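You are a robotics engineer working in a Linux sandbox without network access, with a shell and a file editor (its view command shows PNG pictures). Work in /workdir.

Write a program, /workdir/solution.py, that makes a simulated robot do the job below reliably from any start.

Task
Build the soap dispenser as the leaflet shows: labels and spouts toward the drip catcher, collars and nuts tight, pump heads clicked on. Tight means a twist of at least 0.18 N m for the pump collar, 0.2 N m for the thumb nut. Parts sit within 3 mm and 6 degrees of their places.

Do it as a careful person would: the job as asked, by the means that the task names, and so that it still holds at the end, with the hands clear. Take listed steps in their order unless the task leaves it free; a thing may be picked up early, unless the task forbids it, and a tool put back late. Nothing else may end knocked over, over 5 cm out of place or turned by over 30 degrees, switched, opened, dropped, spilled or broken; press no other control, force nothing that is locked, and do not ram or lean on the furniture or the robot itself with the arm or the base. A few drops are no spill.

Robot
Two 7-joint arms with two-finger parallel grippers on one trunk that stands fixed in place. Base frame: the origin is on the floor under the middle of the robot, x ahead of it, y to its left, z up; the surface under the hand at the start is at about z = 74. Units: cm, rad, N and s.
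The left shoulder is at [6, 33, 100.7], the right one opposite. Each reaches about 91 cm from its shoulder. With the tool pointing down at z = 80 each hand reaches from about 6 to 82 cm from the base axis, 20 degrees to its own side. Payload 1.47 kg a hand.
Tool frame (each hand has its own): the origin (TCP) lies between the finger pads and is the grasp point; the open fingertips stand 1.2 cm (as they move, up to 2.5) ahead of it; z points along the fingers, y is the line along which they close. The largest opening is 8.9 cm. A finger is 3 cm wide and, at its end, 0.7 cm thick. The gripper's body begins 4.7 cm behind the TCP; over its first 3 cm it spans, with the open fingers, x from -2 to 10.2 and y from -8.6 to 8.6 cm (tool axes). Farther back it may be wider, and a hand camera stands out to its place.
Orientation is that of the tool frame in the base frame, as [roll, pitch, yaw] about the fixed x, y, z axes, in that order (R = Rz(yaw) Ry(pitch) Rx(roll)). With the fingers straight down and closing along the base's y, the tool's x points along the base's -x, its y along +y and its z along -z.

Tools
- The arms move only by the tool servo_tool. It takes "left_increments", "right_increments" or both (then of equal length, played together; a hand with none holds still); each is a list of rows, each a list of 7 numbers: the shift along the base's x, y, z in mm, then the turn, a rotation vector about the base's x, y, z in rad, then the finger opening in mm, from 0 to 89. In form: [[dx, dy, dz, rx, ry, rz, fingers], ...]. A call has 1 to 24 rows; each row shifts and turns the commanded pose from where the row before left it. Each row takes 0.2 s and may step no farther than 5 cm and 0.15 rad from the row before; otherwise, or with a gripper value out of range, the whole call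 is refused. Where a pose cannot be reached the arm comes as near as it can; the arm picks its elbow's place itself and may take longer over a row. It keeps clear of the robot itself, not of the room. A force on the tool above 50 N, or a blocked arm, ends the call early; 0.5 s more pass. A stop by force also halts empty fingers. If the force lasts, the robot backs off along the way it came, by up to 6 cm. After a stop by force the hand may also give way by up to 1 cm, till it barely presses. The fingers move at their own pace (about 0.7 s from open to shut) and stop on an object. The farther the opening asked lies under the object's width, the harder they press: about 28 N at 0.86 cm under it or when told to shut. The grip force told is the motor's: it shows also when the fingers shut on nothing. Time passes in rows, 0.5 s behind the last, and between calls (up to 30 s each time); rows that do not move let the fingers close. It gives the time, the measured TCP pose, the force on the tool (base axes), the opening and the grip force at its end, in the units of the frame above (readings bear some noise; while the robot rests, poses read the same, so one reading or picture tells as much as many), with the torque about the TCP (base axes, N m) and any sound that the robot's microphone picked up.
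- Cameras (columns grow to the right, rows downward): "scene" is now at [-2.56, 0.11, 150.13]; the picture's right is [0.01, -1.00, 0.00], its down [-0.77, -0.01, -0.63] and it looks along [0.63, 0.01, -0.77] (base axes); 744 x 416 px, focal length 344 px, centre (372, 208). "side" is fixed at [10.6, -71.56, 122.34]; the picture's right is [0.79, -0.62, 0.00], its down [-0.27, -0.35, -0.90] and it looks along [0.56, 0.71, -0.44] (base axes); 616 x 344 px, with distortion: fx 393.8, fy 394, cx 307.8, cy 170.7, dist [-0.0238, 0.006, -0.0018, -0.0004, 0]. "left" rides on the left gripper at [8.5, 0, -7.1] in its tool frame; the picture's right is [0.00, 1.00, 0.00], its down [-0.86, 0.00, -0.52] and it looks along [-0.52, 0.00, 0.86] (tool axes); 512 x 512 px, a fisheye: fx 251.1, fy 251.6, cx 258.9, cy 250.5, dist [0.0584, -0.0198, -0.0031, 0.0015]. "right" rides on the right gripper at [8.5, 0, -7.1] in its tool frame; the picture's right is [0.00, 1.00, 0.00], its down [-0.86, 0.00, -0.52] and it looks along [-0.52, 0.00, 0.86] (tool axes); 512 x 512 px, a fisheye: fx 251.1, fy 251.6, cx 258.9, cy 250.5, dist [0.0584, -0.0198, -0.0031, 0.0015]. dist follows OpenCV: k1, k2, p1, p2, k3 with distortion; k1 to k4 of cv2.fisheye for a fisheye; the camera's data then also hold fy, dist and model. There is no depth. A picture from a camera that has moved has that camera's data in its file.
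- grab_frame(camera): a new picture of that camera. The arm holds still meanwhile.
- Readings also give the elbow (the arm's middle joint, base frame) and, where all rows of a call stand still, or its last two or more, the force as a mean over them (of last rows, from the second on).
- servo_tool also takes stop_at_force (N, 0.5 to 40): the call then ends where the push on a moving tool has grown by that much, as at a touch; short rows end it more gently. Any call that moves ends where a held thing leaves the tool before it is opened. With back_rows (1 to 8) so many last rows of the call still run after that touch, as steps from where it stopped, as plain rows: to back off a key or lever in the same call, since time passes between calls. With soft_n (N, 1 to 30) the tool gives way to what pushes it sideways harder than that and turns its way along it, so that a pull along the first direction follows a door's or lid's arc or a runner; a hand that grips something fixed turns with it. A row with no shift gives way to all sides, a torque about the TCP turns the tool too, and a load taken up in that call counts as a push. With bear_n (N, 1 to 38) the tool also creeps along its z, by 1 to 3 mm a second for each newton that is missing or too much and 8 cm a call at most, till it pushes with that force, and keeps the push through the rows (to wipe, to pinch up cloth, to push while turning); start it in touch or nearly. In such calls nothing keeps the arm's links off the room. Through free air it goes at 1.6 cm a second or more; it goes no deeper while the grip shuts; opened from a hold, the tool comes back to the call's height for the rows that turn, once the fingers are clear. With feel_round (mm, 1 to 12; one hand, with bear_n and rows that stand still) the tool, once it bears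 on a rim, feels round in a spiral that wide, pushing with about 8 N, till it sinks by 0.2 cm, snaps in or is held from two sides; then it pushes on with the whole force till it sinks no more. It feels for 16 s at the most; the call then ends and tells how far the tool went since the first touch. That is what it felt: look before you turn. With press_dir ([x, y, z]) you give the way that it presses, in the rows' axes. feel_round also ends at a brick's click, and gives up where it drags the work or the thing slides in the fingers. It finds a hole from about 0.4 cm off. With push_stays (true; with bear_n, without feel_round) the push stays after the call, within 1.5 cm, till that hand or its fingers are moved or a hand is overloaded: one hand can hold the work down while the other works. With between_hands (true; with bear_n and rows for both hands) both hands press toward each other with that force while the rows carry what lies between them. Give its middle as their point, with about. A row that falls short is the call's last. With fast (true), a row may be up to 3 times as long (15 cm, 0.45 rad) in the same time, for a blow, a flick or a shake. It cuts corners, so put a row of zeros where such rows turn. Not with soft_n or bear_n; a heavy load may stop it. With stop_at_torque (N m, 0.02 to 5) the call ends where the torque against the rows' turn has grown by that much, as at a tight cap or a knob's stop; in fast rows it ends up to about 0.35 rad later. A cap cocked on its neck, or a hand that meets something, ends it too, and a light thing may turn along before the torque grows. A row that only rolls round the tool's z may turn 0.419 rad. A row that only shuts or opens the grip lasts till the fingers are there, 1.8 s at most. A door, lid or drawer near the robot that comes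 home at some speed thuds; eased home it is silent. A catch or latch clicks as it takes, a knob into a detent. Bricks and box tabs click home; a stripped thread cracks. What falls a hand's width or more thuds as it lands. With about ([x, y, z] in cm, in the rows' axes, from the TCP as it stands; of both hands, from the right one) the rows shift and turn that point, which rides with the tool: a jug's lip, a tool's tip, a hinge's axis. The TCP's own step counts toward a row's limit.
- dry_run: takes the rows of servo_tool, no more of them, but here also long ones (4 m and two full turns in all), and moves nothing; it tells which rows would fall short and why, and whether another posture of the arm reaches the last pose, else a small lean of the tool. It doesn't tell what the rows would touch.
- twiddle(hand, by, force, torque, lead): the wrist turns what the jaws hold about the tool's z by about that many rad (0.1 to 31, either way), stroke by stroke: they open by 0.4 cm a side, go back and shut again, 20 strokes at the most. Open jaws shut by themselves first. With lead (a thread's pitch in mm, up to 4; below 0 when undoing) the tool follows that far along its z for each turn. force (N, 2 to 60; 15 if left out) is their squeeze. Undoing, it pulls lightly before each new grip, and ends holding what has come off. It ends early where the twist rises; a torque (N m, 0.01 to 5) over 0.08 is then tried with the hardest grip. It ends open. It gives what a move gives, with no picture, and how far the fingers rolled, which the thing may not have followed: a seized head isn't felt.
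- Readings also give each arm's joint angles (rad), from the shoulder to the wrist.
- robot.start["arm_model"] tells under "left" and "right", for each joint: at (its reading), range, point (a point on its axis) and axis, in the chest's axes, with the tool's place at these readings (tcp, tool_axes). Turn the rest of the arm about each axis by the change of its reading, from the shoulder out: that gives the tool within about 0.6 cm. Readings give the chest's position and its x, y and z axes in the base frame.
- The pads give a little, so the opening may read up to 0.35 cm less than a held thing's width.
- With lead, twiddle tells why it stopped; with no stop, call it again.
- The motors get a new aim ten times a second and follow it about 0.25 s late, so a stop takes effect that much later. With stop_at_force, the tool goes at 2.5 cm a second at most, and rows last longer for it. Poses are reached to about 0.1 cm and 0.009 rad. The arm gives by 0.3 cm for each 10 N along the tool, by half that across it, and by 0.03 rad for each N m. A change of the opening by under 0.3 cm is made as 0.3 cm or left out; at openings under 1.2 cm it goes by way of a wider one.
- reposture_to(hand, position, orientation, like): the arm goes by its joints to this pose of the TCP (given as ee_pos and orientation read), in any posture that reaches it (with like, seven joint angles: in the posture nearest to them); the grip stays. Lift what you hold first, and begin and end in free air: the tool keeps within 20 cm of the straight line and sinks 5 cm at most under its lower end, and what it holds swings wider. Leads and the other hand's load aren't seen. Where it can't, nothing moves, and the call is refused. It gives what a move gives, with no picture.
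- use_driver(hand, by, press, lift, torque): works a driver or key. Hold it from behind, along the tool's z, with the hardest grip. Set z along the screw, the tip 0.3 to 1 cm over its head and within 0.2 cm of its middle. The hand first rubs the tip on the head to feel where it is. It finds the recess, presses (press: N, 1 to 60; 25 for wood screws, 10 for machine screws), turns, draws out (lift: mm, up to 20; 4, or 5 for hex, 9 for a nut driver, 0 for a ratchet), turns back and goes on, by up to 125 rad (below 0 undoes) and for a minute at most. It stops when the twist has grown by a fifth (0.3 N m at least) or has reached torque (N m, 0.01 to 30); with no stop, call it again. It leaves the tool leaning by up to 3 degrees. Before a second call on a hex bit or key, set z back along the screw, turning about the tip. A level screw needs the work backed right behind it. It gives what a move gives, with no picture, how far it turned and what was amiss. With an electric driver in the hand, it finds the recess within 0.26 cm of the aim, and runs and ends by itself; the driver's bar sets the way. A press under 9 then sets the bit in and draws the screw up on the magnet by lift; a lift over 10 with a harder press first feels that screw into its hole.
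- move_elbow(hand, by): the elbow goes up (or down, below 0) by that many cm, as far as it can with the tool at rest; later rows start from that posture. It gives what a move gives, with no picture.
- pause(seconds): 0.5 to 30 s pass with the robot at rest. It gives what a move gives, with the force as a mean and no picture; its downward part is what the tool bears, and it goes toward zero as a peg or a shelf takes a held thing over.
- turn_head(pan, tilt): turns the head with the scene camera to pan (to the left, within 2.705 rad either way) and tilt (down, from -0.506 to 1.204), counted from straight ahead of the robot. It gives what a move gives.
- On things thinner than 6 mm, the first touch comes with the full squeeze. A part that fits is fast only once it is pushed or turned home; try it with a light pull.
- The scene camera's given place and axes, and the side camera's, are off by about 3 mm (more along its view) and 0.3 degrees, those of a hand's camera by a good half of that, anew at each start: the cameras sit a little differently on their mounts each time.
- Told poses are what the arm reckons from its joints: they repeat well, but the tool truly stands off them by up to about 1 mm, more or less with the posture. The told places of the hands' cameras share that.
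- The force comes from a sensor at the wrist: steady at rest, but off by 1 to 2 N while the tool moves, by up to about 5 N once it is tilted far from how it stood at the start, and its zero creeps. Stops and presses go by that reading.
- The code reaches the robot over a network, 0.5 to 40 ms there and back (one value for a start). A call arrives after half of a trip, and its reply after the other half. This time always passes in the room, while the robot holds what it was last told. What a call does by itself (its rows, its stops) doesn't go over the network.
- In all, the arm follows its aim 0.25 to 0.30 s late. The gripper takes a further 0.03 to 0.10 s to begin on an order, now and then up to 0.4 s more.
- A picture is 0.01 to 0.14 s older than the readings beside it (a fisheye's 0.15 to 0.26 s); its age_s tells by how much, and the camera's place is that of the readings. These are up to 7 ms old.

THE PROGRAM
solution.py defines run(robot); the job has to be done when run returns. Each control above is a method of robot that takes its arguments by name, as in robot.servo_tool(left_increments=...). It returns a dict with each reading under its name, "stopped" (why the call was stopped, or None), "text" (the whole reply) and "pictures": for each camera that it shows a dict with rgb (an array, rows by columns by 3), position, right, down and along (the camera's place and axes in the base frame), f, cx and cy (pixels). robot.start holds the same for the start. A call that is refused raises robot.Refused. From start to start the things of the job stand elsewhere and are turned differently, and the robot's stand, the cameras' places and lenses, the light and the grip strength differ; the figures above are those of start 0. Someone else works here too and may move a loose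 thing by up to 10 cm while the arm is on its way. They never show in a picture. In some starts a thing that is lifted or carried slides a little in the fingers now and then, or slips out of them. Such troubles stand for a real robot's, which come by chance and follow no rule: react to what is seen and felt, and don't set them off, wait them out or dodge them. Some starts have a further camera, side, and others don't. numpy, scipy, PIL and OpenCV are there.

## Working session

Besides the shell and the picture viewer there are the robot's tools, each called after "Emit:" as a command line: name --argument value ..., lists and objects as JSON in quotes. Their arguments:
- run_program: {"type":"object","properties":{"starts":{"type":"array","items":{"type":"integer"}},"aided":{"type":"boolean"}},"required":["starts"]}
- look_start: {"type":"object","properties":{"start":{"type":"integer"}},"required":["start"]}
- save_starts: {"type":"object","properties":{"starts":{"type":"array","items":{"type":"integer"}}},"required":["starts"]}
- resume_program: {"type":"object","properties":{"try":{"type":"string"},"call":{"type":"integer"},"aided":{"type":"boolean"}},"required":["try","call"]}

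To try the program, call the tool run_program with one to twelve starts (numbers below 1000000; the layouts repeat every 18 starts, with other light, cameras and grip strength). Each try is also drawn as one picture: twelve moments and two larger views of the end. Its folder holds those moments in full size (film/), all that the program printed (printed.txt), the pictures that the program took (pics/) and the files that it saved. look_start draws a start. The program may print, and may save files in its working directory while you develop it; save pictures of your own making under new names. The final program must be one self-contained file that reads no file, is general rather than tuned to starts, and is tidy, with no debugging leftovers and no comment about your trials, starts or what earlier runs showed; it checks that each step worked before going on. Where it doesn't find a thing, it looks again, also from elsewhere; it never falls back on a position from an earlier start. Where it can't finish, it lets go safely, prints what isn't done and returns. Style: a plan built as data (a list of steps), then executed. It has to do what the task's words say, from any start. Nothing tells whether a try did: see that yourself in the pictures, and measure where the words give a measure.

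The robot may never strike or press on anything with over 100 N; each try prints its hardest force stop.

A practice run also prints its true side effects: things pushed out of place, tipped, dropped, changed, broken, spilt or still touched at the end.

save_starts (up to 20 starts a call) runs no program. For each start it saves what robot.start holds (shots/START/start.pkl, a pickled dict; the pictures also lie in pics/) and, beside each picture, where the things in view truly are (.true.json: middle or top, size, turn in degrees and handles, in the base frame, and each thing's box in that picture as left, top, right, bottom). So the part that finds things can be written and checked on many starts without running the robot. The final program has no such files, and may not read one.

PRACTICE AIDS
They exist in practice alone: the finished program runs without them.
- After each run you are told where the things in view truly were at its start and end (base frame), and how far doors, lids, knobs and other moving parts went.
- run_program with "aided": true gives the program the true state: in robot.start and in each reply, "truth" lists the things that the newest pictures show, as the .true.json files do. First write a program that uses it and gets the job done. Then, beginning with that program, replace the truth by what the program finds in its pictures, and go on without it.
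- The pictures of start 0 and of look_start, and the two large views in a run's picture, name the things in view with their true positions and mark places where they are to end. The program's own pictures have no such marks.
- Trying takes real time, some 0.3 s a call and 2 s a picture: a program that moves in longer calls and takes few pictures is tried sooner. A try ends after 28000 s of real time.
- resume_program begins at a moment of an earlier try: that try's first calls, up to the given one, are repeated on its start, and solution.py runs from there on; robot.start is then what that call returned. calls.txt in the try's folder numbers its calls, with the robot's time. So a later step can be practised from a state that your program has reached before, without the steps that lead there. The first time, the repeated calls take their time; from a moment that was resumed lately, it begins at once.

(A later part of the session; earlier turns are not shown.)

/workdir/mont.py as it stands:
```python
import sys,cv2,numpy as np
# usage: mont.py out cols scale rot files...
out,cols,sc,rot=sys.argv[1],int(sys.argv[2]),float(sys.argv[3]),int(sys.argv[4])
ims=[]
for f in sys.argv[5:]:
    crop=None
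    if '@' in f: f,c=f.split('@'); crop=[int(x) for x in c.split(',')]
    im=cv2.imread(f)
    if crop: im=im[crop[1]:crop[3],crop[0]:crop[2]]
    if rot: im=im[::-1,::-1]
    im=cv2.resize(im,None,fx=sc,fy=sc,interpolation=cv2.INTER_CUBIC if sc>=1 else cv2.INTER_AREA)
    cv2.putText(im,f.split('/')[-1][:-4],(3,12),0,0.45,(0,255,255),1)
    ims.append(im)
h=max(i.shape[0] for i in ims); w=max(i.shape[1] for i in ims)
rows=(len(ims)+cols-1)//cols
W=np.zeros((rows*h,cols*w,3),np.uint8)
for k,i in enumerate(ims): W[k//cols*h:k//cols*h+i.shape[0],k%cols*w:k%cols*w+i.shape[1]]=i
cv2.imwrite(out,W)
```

View /workdir/v/a.png

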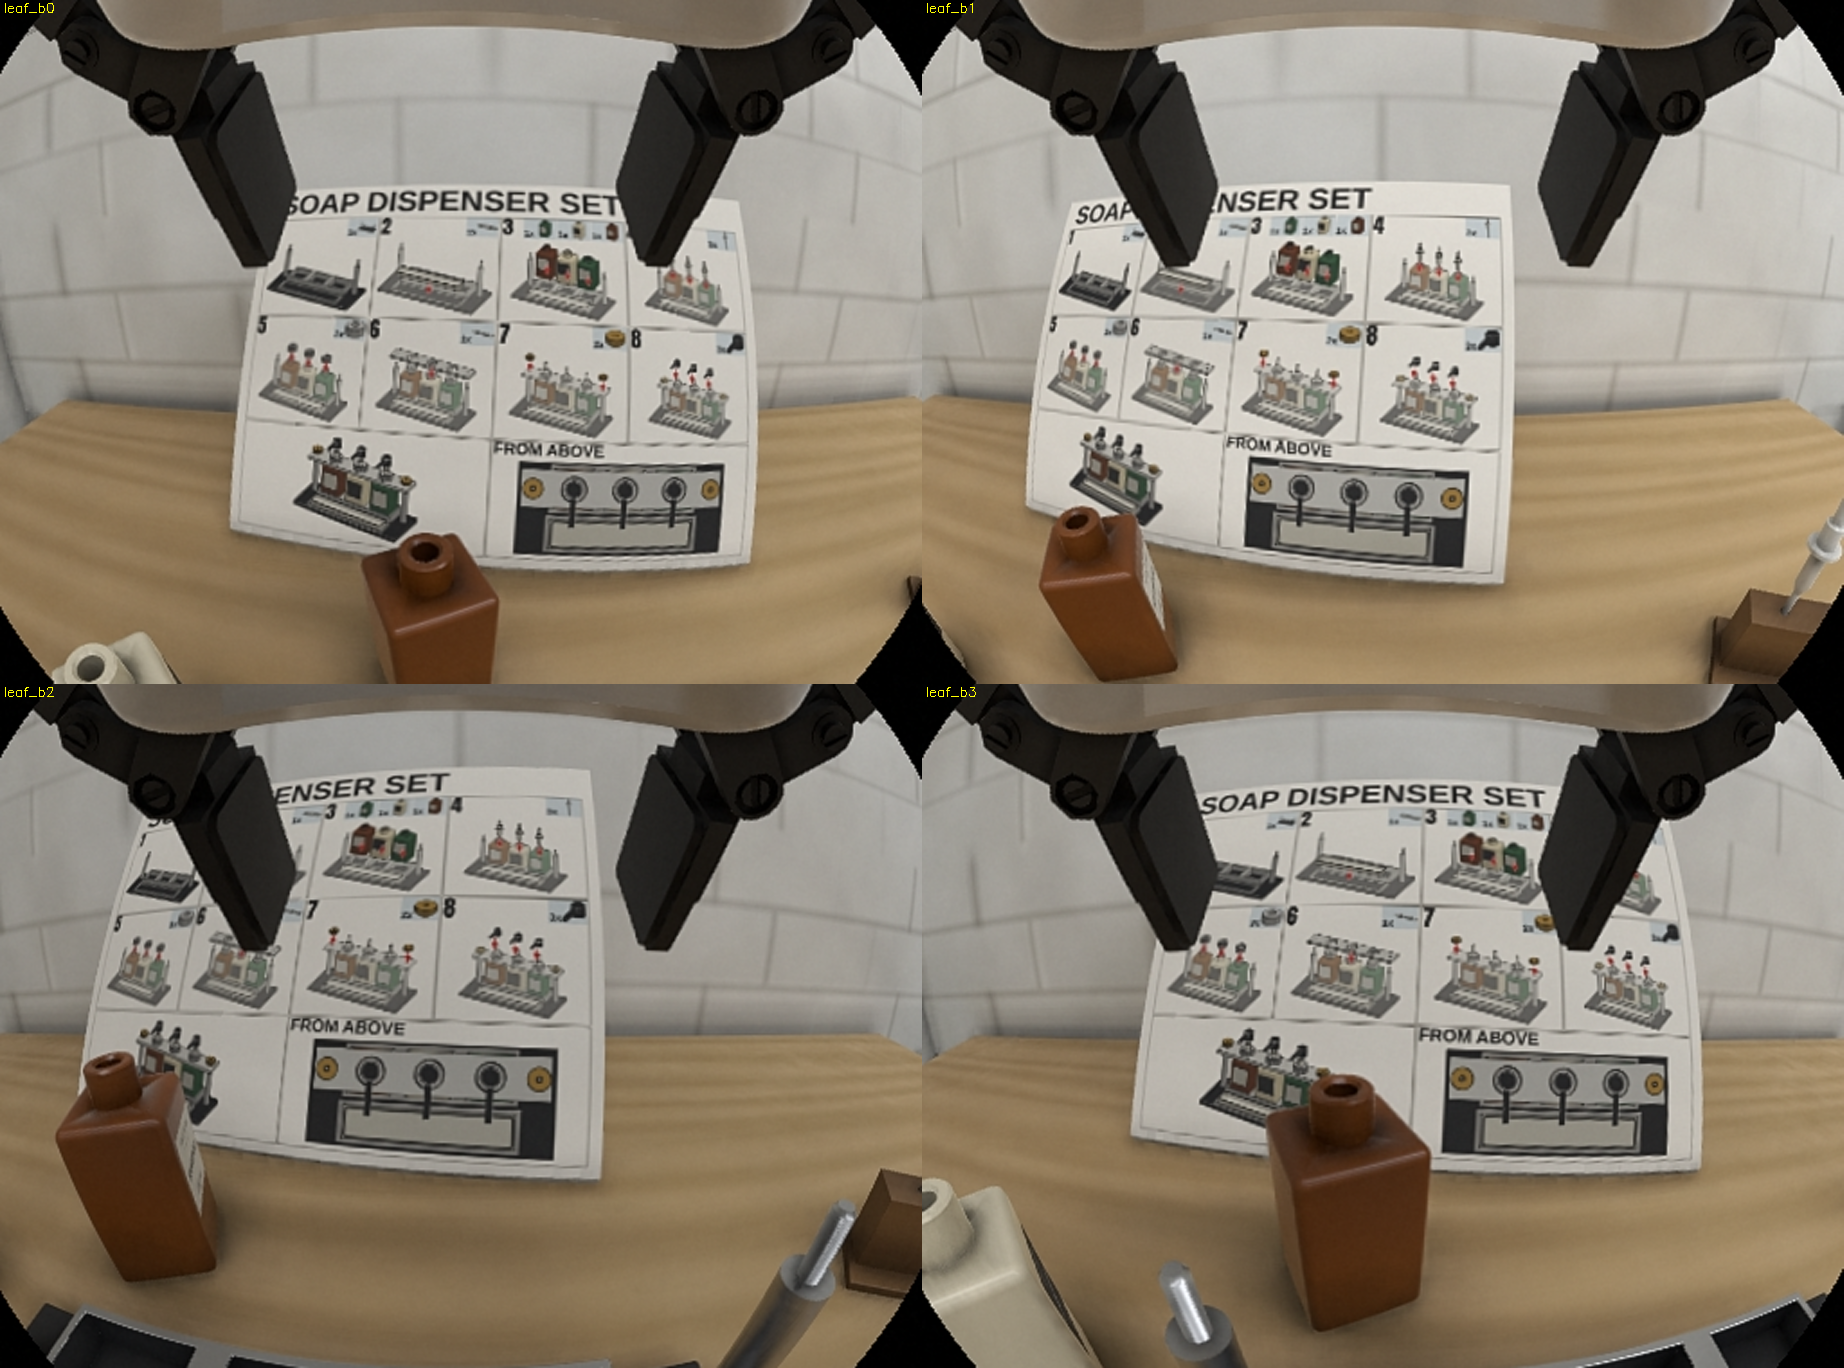

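View /workdir/v/b.png

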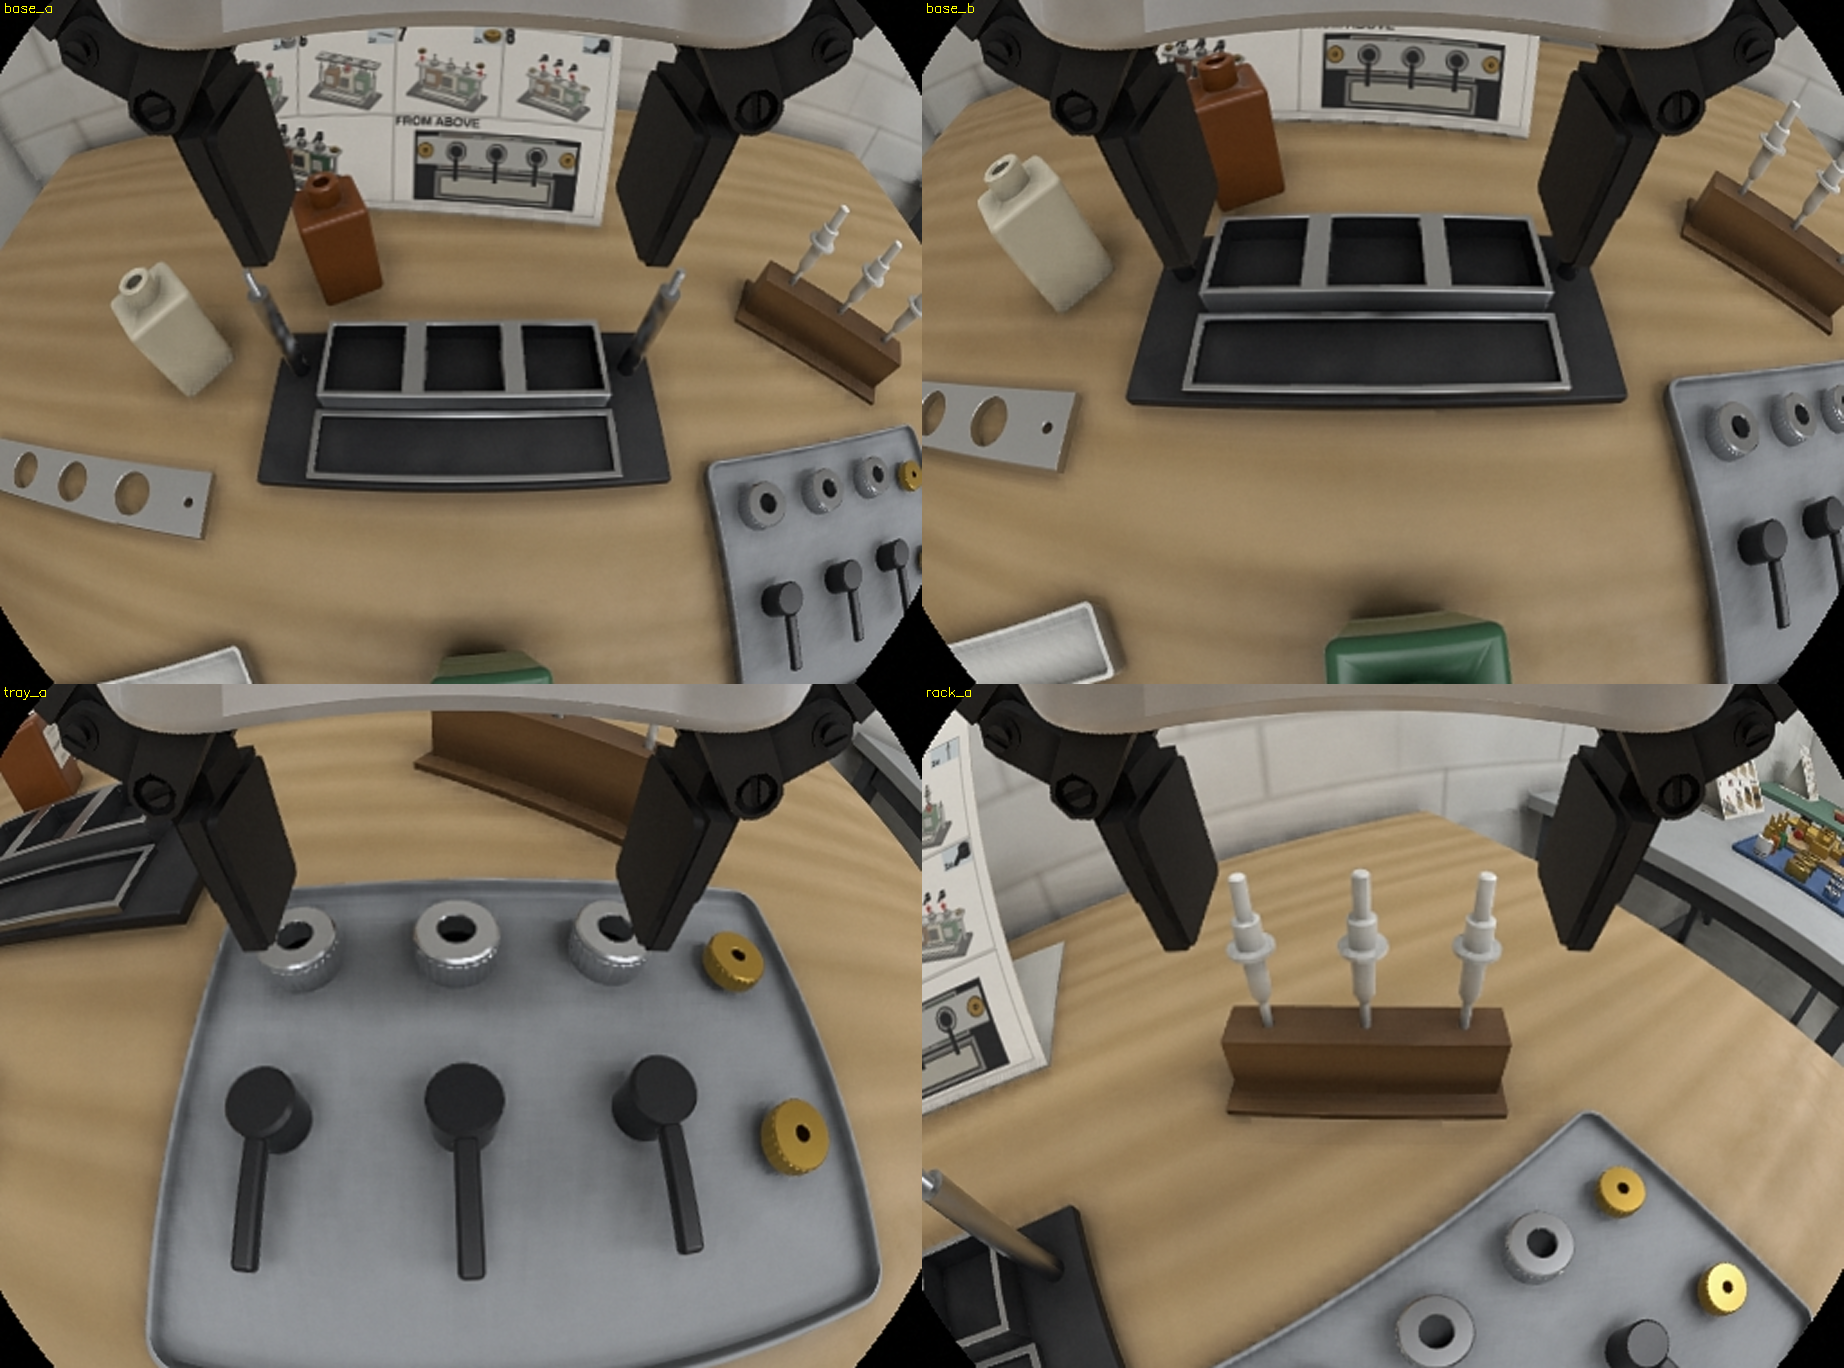

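```bash
cd /workdir; python3 - <<'E'
import cv2,numpy as np
c={0:(375,72),1:(366,78),2:(372,105),3:(428,108),4:(432,110),5:(452,88),6:(373,88),7:(391,78),8:(408,90),9:(365,78),10:(398,95),11:(442,120),12:(408,78),13:(411,75),14:(378,100),15:(356,100),16:(421,92),17:(395,112)}
W=np.zeros((3*280,6*280,3),np.uint8)
for s,(x,y) in c.items():
    im=cv2.imread(f'shots/{s}/pics/000_scene.png')[y-20:y+20,x-20:x+20]
    W[s//6*280:s//6*280+280,s%6*280:s%6*280+280]=cv2.resize(im,(280,280),interpolation=cv2.INTER_CUBIC)
cv2.imwrite('v/a.png',W)
E
cd runs/002_start0; python3 ../../mont.py ../../v/b.png 2 5 1 leaf_b2.png@170,290,350,400 leaf_b0.png@150,240,330,350 leaf_b1.png@190,110,370,220  leaf_b0.png@250,190,430,300
```

```text
(no output)
```

View /workdir/v/a.png

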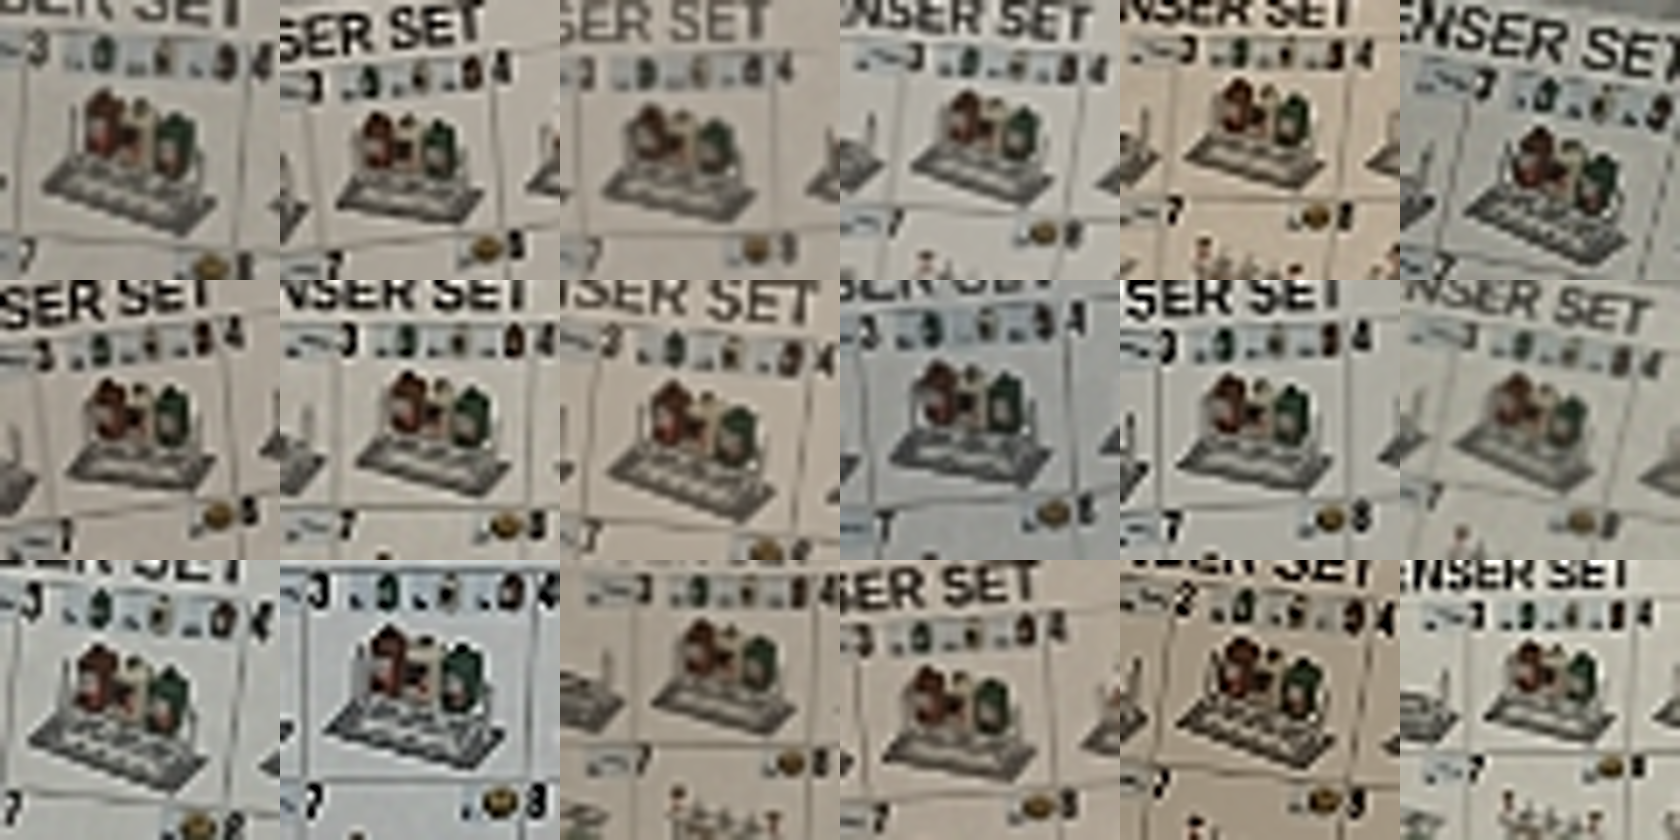

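View /workdir/v/b.png

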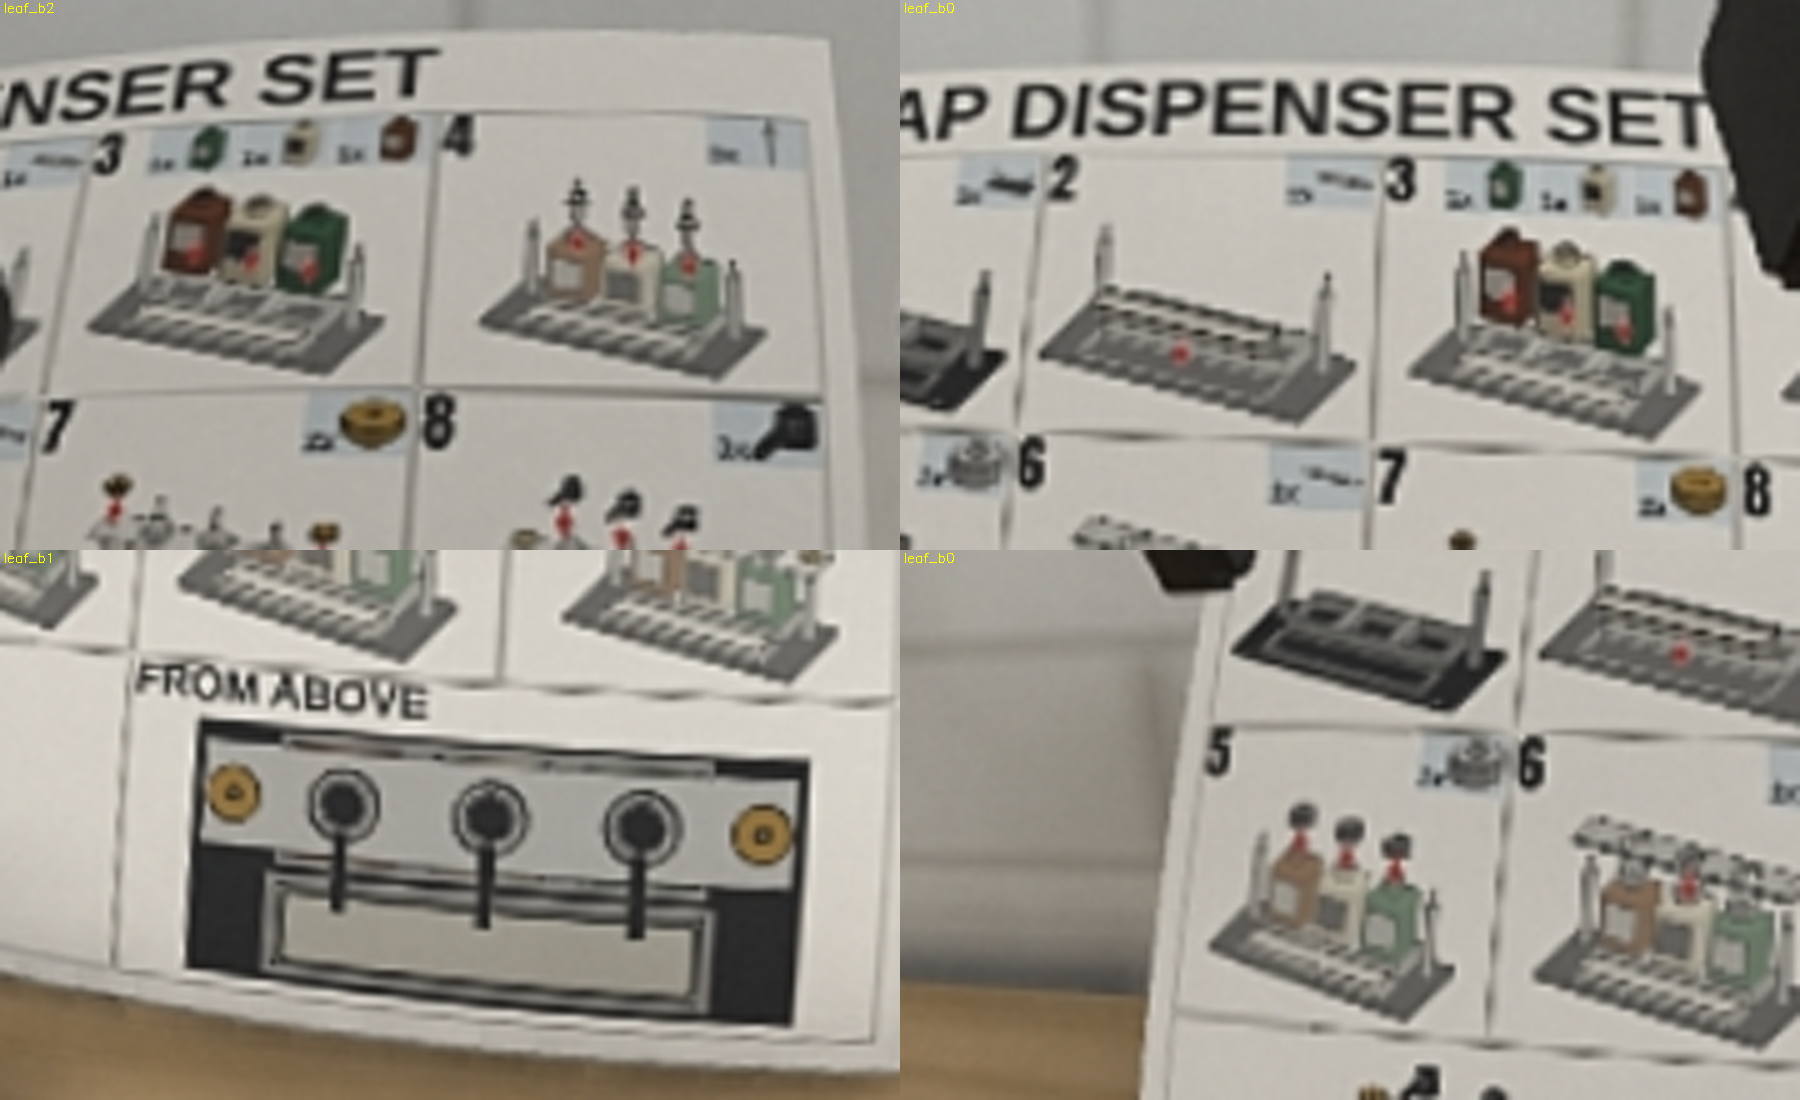

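```bash
cd /workdir; cat > camtool.py <<'E'
import numpy as np, cv2, pickle, json, math
class Cam:
    def __init__(s,p):
        s.rgb=p['rgb']; s.p=np.array(p['position'],float)
        M=np.array([p['right'],p['down'],p['along']],float); u,_,vt=np.linalg.svd(M); s.M=u@vt
        s.f=p['f']; s.fy=p.get('fy',p['f']); s.cx=p['cx']; s.cy=p['cy']; s.model=p.get('model'); s.dist=p.get('dist')
    def proj(s,P):
        q=(np.asarray(P,float)-s.p)@s.M.T
        x,y,z=q[...,0],q[...,1],q[...,2]
        if s.model=='fisheye':
            r=np.hypot(x,y)+1e-12; t=np.arctan2(r,z); k=s.dist; t2=t*t
            d=t*(1+t2*(k[0]+t2*(k[1]+t2*(k[2]+t2*k[3]))))/r
            a,b=x*d,y*d
        else:
            a,b=x/z,y/z
            if s.dist is not None:
                k1,k2,p1,p2,k3=s.dist; r2=a*a+b*b; g=1+r2*(k1+r2*(k2+r2*k3))
                a,b=a*g+2*p1*a*b+p2*(r2+2*a*a), b*g+p1*(r2+2*b*b)+2*p2*a*b
        return np.stack([s.f*a+s.cx,s.fy*b+s.cy],-1)
    def ray(s,uv):
        uv=np.asarray(uv,float); a=(uv[...,0]-s.cx)/s.f; b=(uv[...,1]-s.cy)/s.fy
        if s.model=='fisheye':
            d=np.hypot(a,b)+1e-12; t=d.copy(); k=s.dist
            for _ in range(12):
                t2=t*t; t=d/(1+t2*(k[0]+t2*(k[1]+t2*(k[2]+t2*k[3]))))
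            q=np.stack([np.sin(t)*a/d,np.sin(t)*b/d,np.cos(t)],-1)
        else:
            q=np.stack([a,b,np.ones_like(a)],-1); q/=np.linalg.norm(q,axis=-1,keepdims=True)
        return q@s.M
    def hit(s,uv,z):
        d=s.ray(uv); return s.p+d*((z-s.p[2])/d[...,2])[...,None]
def load(f):
    d=pickle.load(open(f,'rb')); return Cam(d['pic'])
def start(s):
    d=pickle.load(open(f'/workdir/shots/{s}/start.pkl','rb')); return d,{k:Cam(p) for k,p in d['pictures'].items()}
def truth(s):
    import glob
    T={}
    for f in glob.glob(f'/workdir/shots/{s}/pics/*.true.json'):
        for t in json.load(open(f))['things']: T[(t['name'],tuple(t['centre']))]=t
    return list(T.values())
def plane(cam,o,ex,ey,w,h,res,grid=1):
    """view of the plane o+ a*ex + b*ey ; a to the right, b up"""
    a=(np.arange(int(w/res))+.5)*res-w/2; b=h/2-(np.arange(int(h/res))+.5)*res
    P=np.array(o,float)+a[None,:,None]*np.array(ex,float)+b[:,None,None]*np.array(ey,float)
    uv=cam.proj(P).astype(np.float32)
    im=cv2.remap(np.ascontiguousarray(cam.rgb[:,:,::-1]),uv[...,0],uv[...,1],cv2.INTER_CUBIC)
    if grid:
        for i in np.arange(-int(w/2/grid),int(w/2/grid)+1)*grid:
            for j in np.arange(-int(h/2/grid),int(h/2/grid)+1)*grid:
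                x,y=int((i+w/2)/res),int((h/2-j)/res)
                cv2.circle(im,(x,y),2 if i%5==0 and j%5==0 else 1,(0,0,255) if i%5==0 and j%5==0 else (255,255,0),-1)
    return im
def tri(cams,uvs):
    A=np.zeros((3,3));b=np.zeros(3)
    for c,uv in zip(cams,uvs):
        d=c.ray(np.array(uv,float)); N=np.eye(3)-np.outer(d,d); A+=N; b+=N@c.p
    P=np.linalg.solve(A,b); return P,[np.round(c.proj(P)-uv,2) for c,uv in zip(cams,uvs)]
E
python3 - <<'E'
from camtool import *
# rough base place in every start: mosaic of the scene camera
W=[]
for s in range(18):
    d,c=start(s)
    im=plane(c['scene'],[66,0,75],[0,-1,0],[1,0,0],70,40,0.125,5)
    cv2.putText(im,str(s),(3,15),0,0.6,(0,255,255),2)
    W.append(im)
cv2.imwrite('v/a.png',np.vstack([np.hstack(W[i:i+3]) for i in range(0,18,3)]))
E
```

```text
(no output)
```

View /workdir/v/a.png

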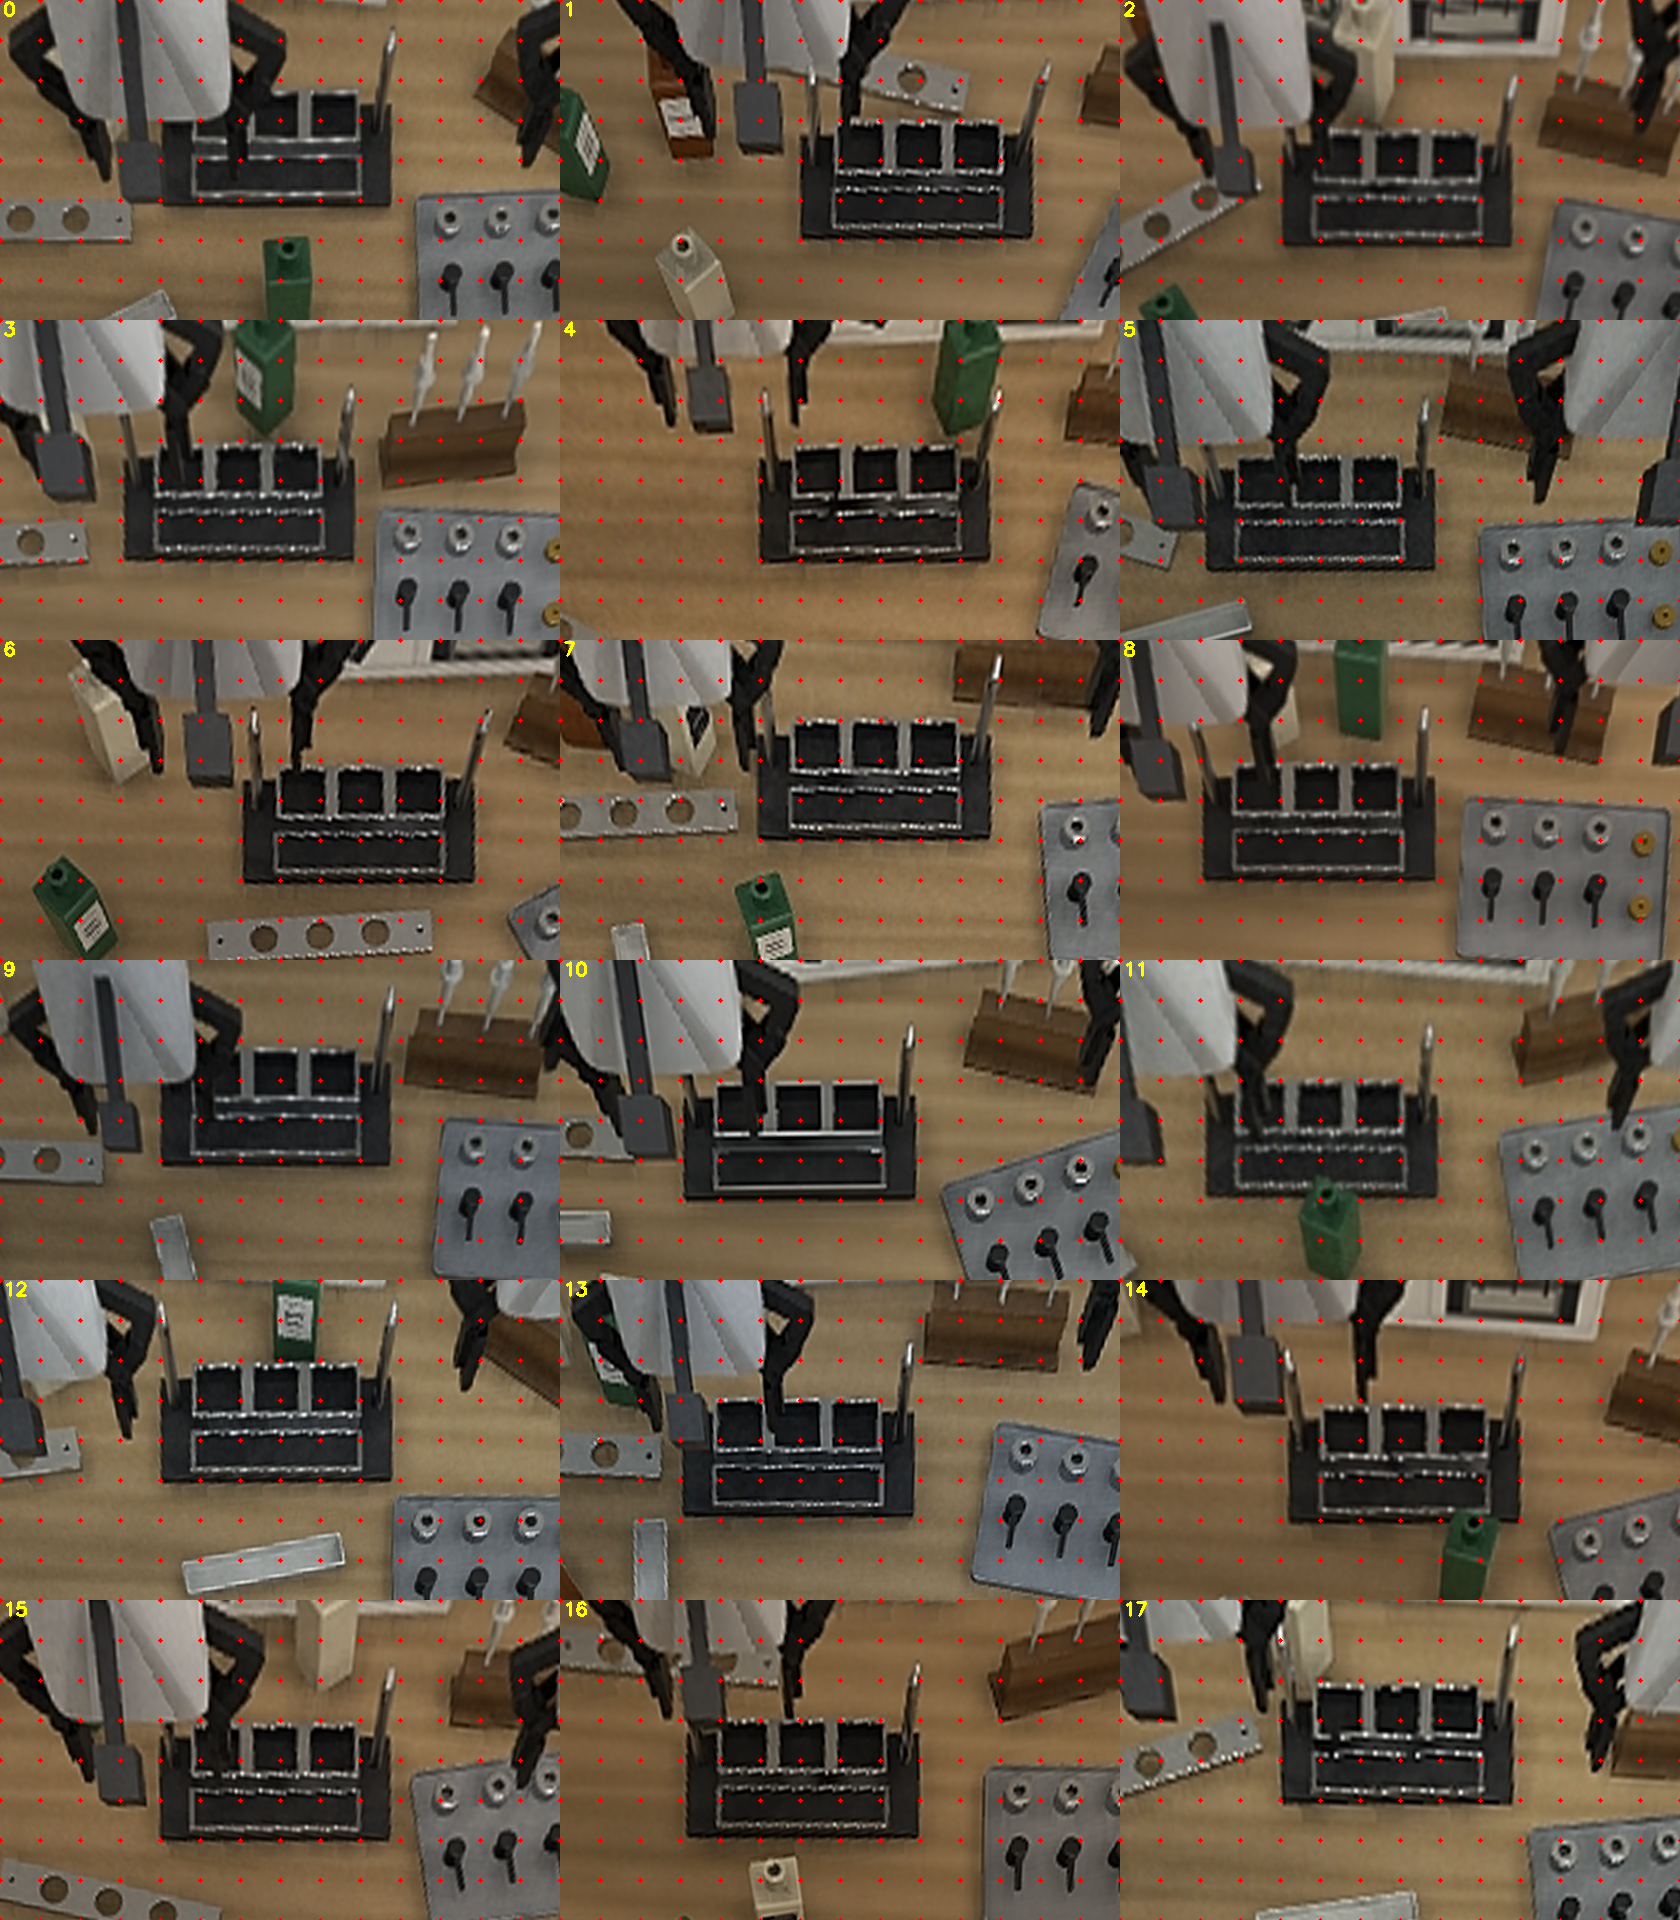

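```bash
cd /workdir; python3 - <<'E'
from camtool import *
r='runs/002_start0/'
W=[]
for n,z in [('base_a',74.8),('base_b',74.8),('base_a',76.8),('base_b',76.8)]:
    c=load(r+n+'.pkl')
    W.append(plane(c,[66,0,z],[0,-1,0],[1,0,0],32,18,0.035,1))
cv2.imwrite('v/a.png',np.vstack([np.hstack(W[i:i+2]) for i in range(0,4,2)]))
import pickle
from scipy.spatial.transform import Rotation as Rot
d,_=start(0)
def fk(m,q):
    R=np.eye(3);t=np.zeros(3);pts=[]
    for i in range(7):
        p=np.array(m['point'][i]);a=np.array(m['axis'][i]);a=a/np.linalg.norm(a)
        pts.append(R@p+t)
        Ri=Rot.from_rotvec(a*(q[i]-m['at'][i])).as_matrix()
        t=R@(p-Ri@p)+t;R=R@Ri
    return R@np.array(m['tcp'])+t,R@np.array(m['tool_axes']).T,np.array(pts)
np.set_printoptions(precision=3,suppress=True)
for h in('left','right'):
    p,R,pts=fk(d['arm_model'][h],np.zeros(7)); print(p,R,pts)
for n in ['base_a','base_b','base_c','tray_a','rack_a','leaf_b2']:
    s=pickle.load(open(r+n+'.pkl','rb'))['state']
    p,R,_=fk(d['arm_model']['right'],s['right_joint angles']); print(p+s['chest position'],s['right_ee_pos'],s['right_joint angles'])
E
```

```text
[-4.1   32.997 88.229] [[-1. -0. -0.]
 [ 0. -1. -0.]
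 [-0. -0.  1.]] [[ 6.    33.     0.   ]
 [ 6.    33.     0.   ]
 [ 5.996 33.    29.305]
 [11.252 33.006 29.3  ]
 [ 3.505 32.997 63.554]
 [ 3.505 32.997 63.554]
 [-4.093 32.997 73.249]]
[ -4.085 -33.005  88.233] [[-1. -0.  0.]
 [ 0. -1. -0.]
 [ 0. -0.  1.]] [[  6.    -33.      0.   ]
 [  6.    -33.      0.   ]
 [  6.    -33.004  29.304]
 [ 11.248 -33.001  29.302]
 [  3.507 -32.999  63.555]
 [  3.507 -32.999  63.555]
 [ -4.087 -33.     73.253]]
[61.863  0.23  97.904] [61.86, 0.19, 97.85] [0.792, 0.691, -0.436, 1.084, 0.278, 1.407, -2.74]
[60.042 -0.037 90.129] [60.05, -0.08, 90.08] [0.867, 0.667, -0.457, 1.356, 0.298, 1.19, -2.752]
[63.556 -0.166 90.858] [63.53, -0.17, 90.79] [0.525, 1.211, -0.3, 0.295, 0.365, 1.82, -2.686]
[ 55.045 -27.884  82.021] [55.06, -27.87, 82.02] [0.18, 0.288, -0.077, 2.133, 0.028, 0.724, -3.058]
[ 66.054 -30.004  92.072] [66.03, -30.0, 92.02] [0.23, 0.34, -0.15, 1.81, -0.155, 0.792, -2.356]
[75.987 -5.006 92.032] [76.0, -5.09, 92.01] [0.869, 0.757, -0.579, 1.515, 0.131, 0.337, -2.7]
```

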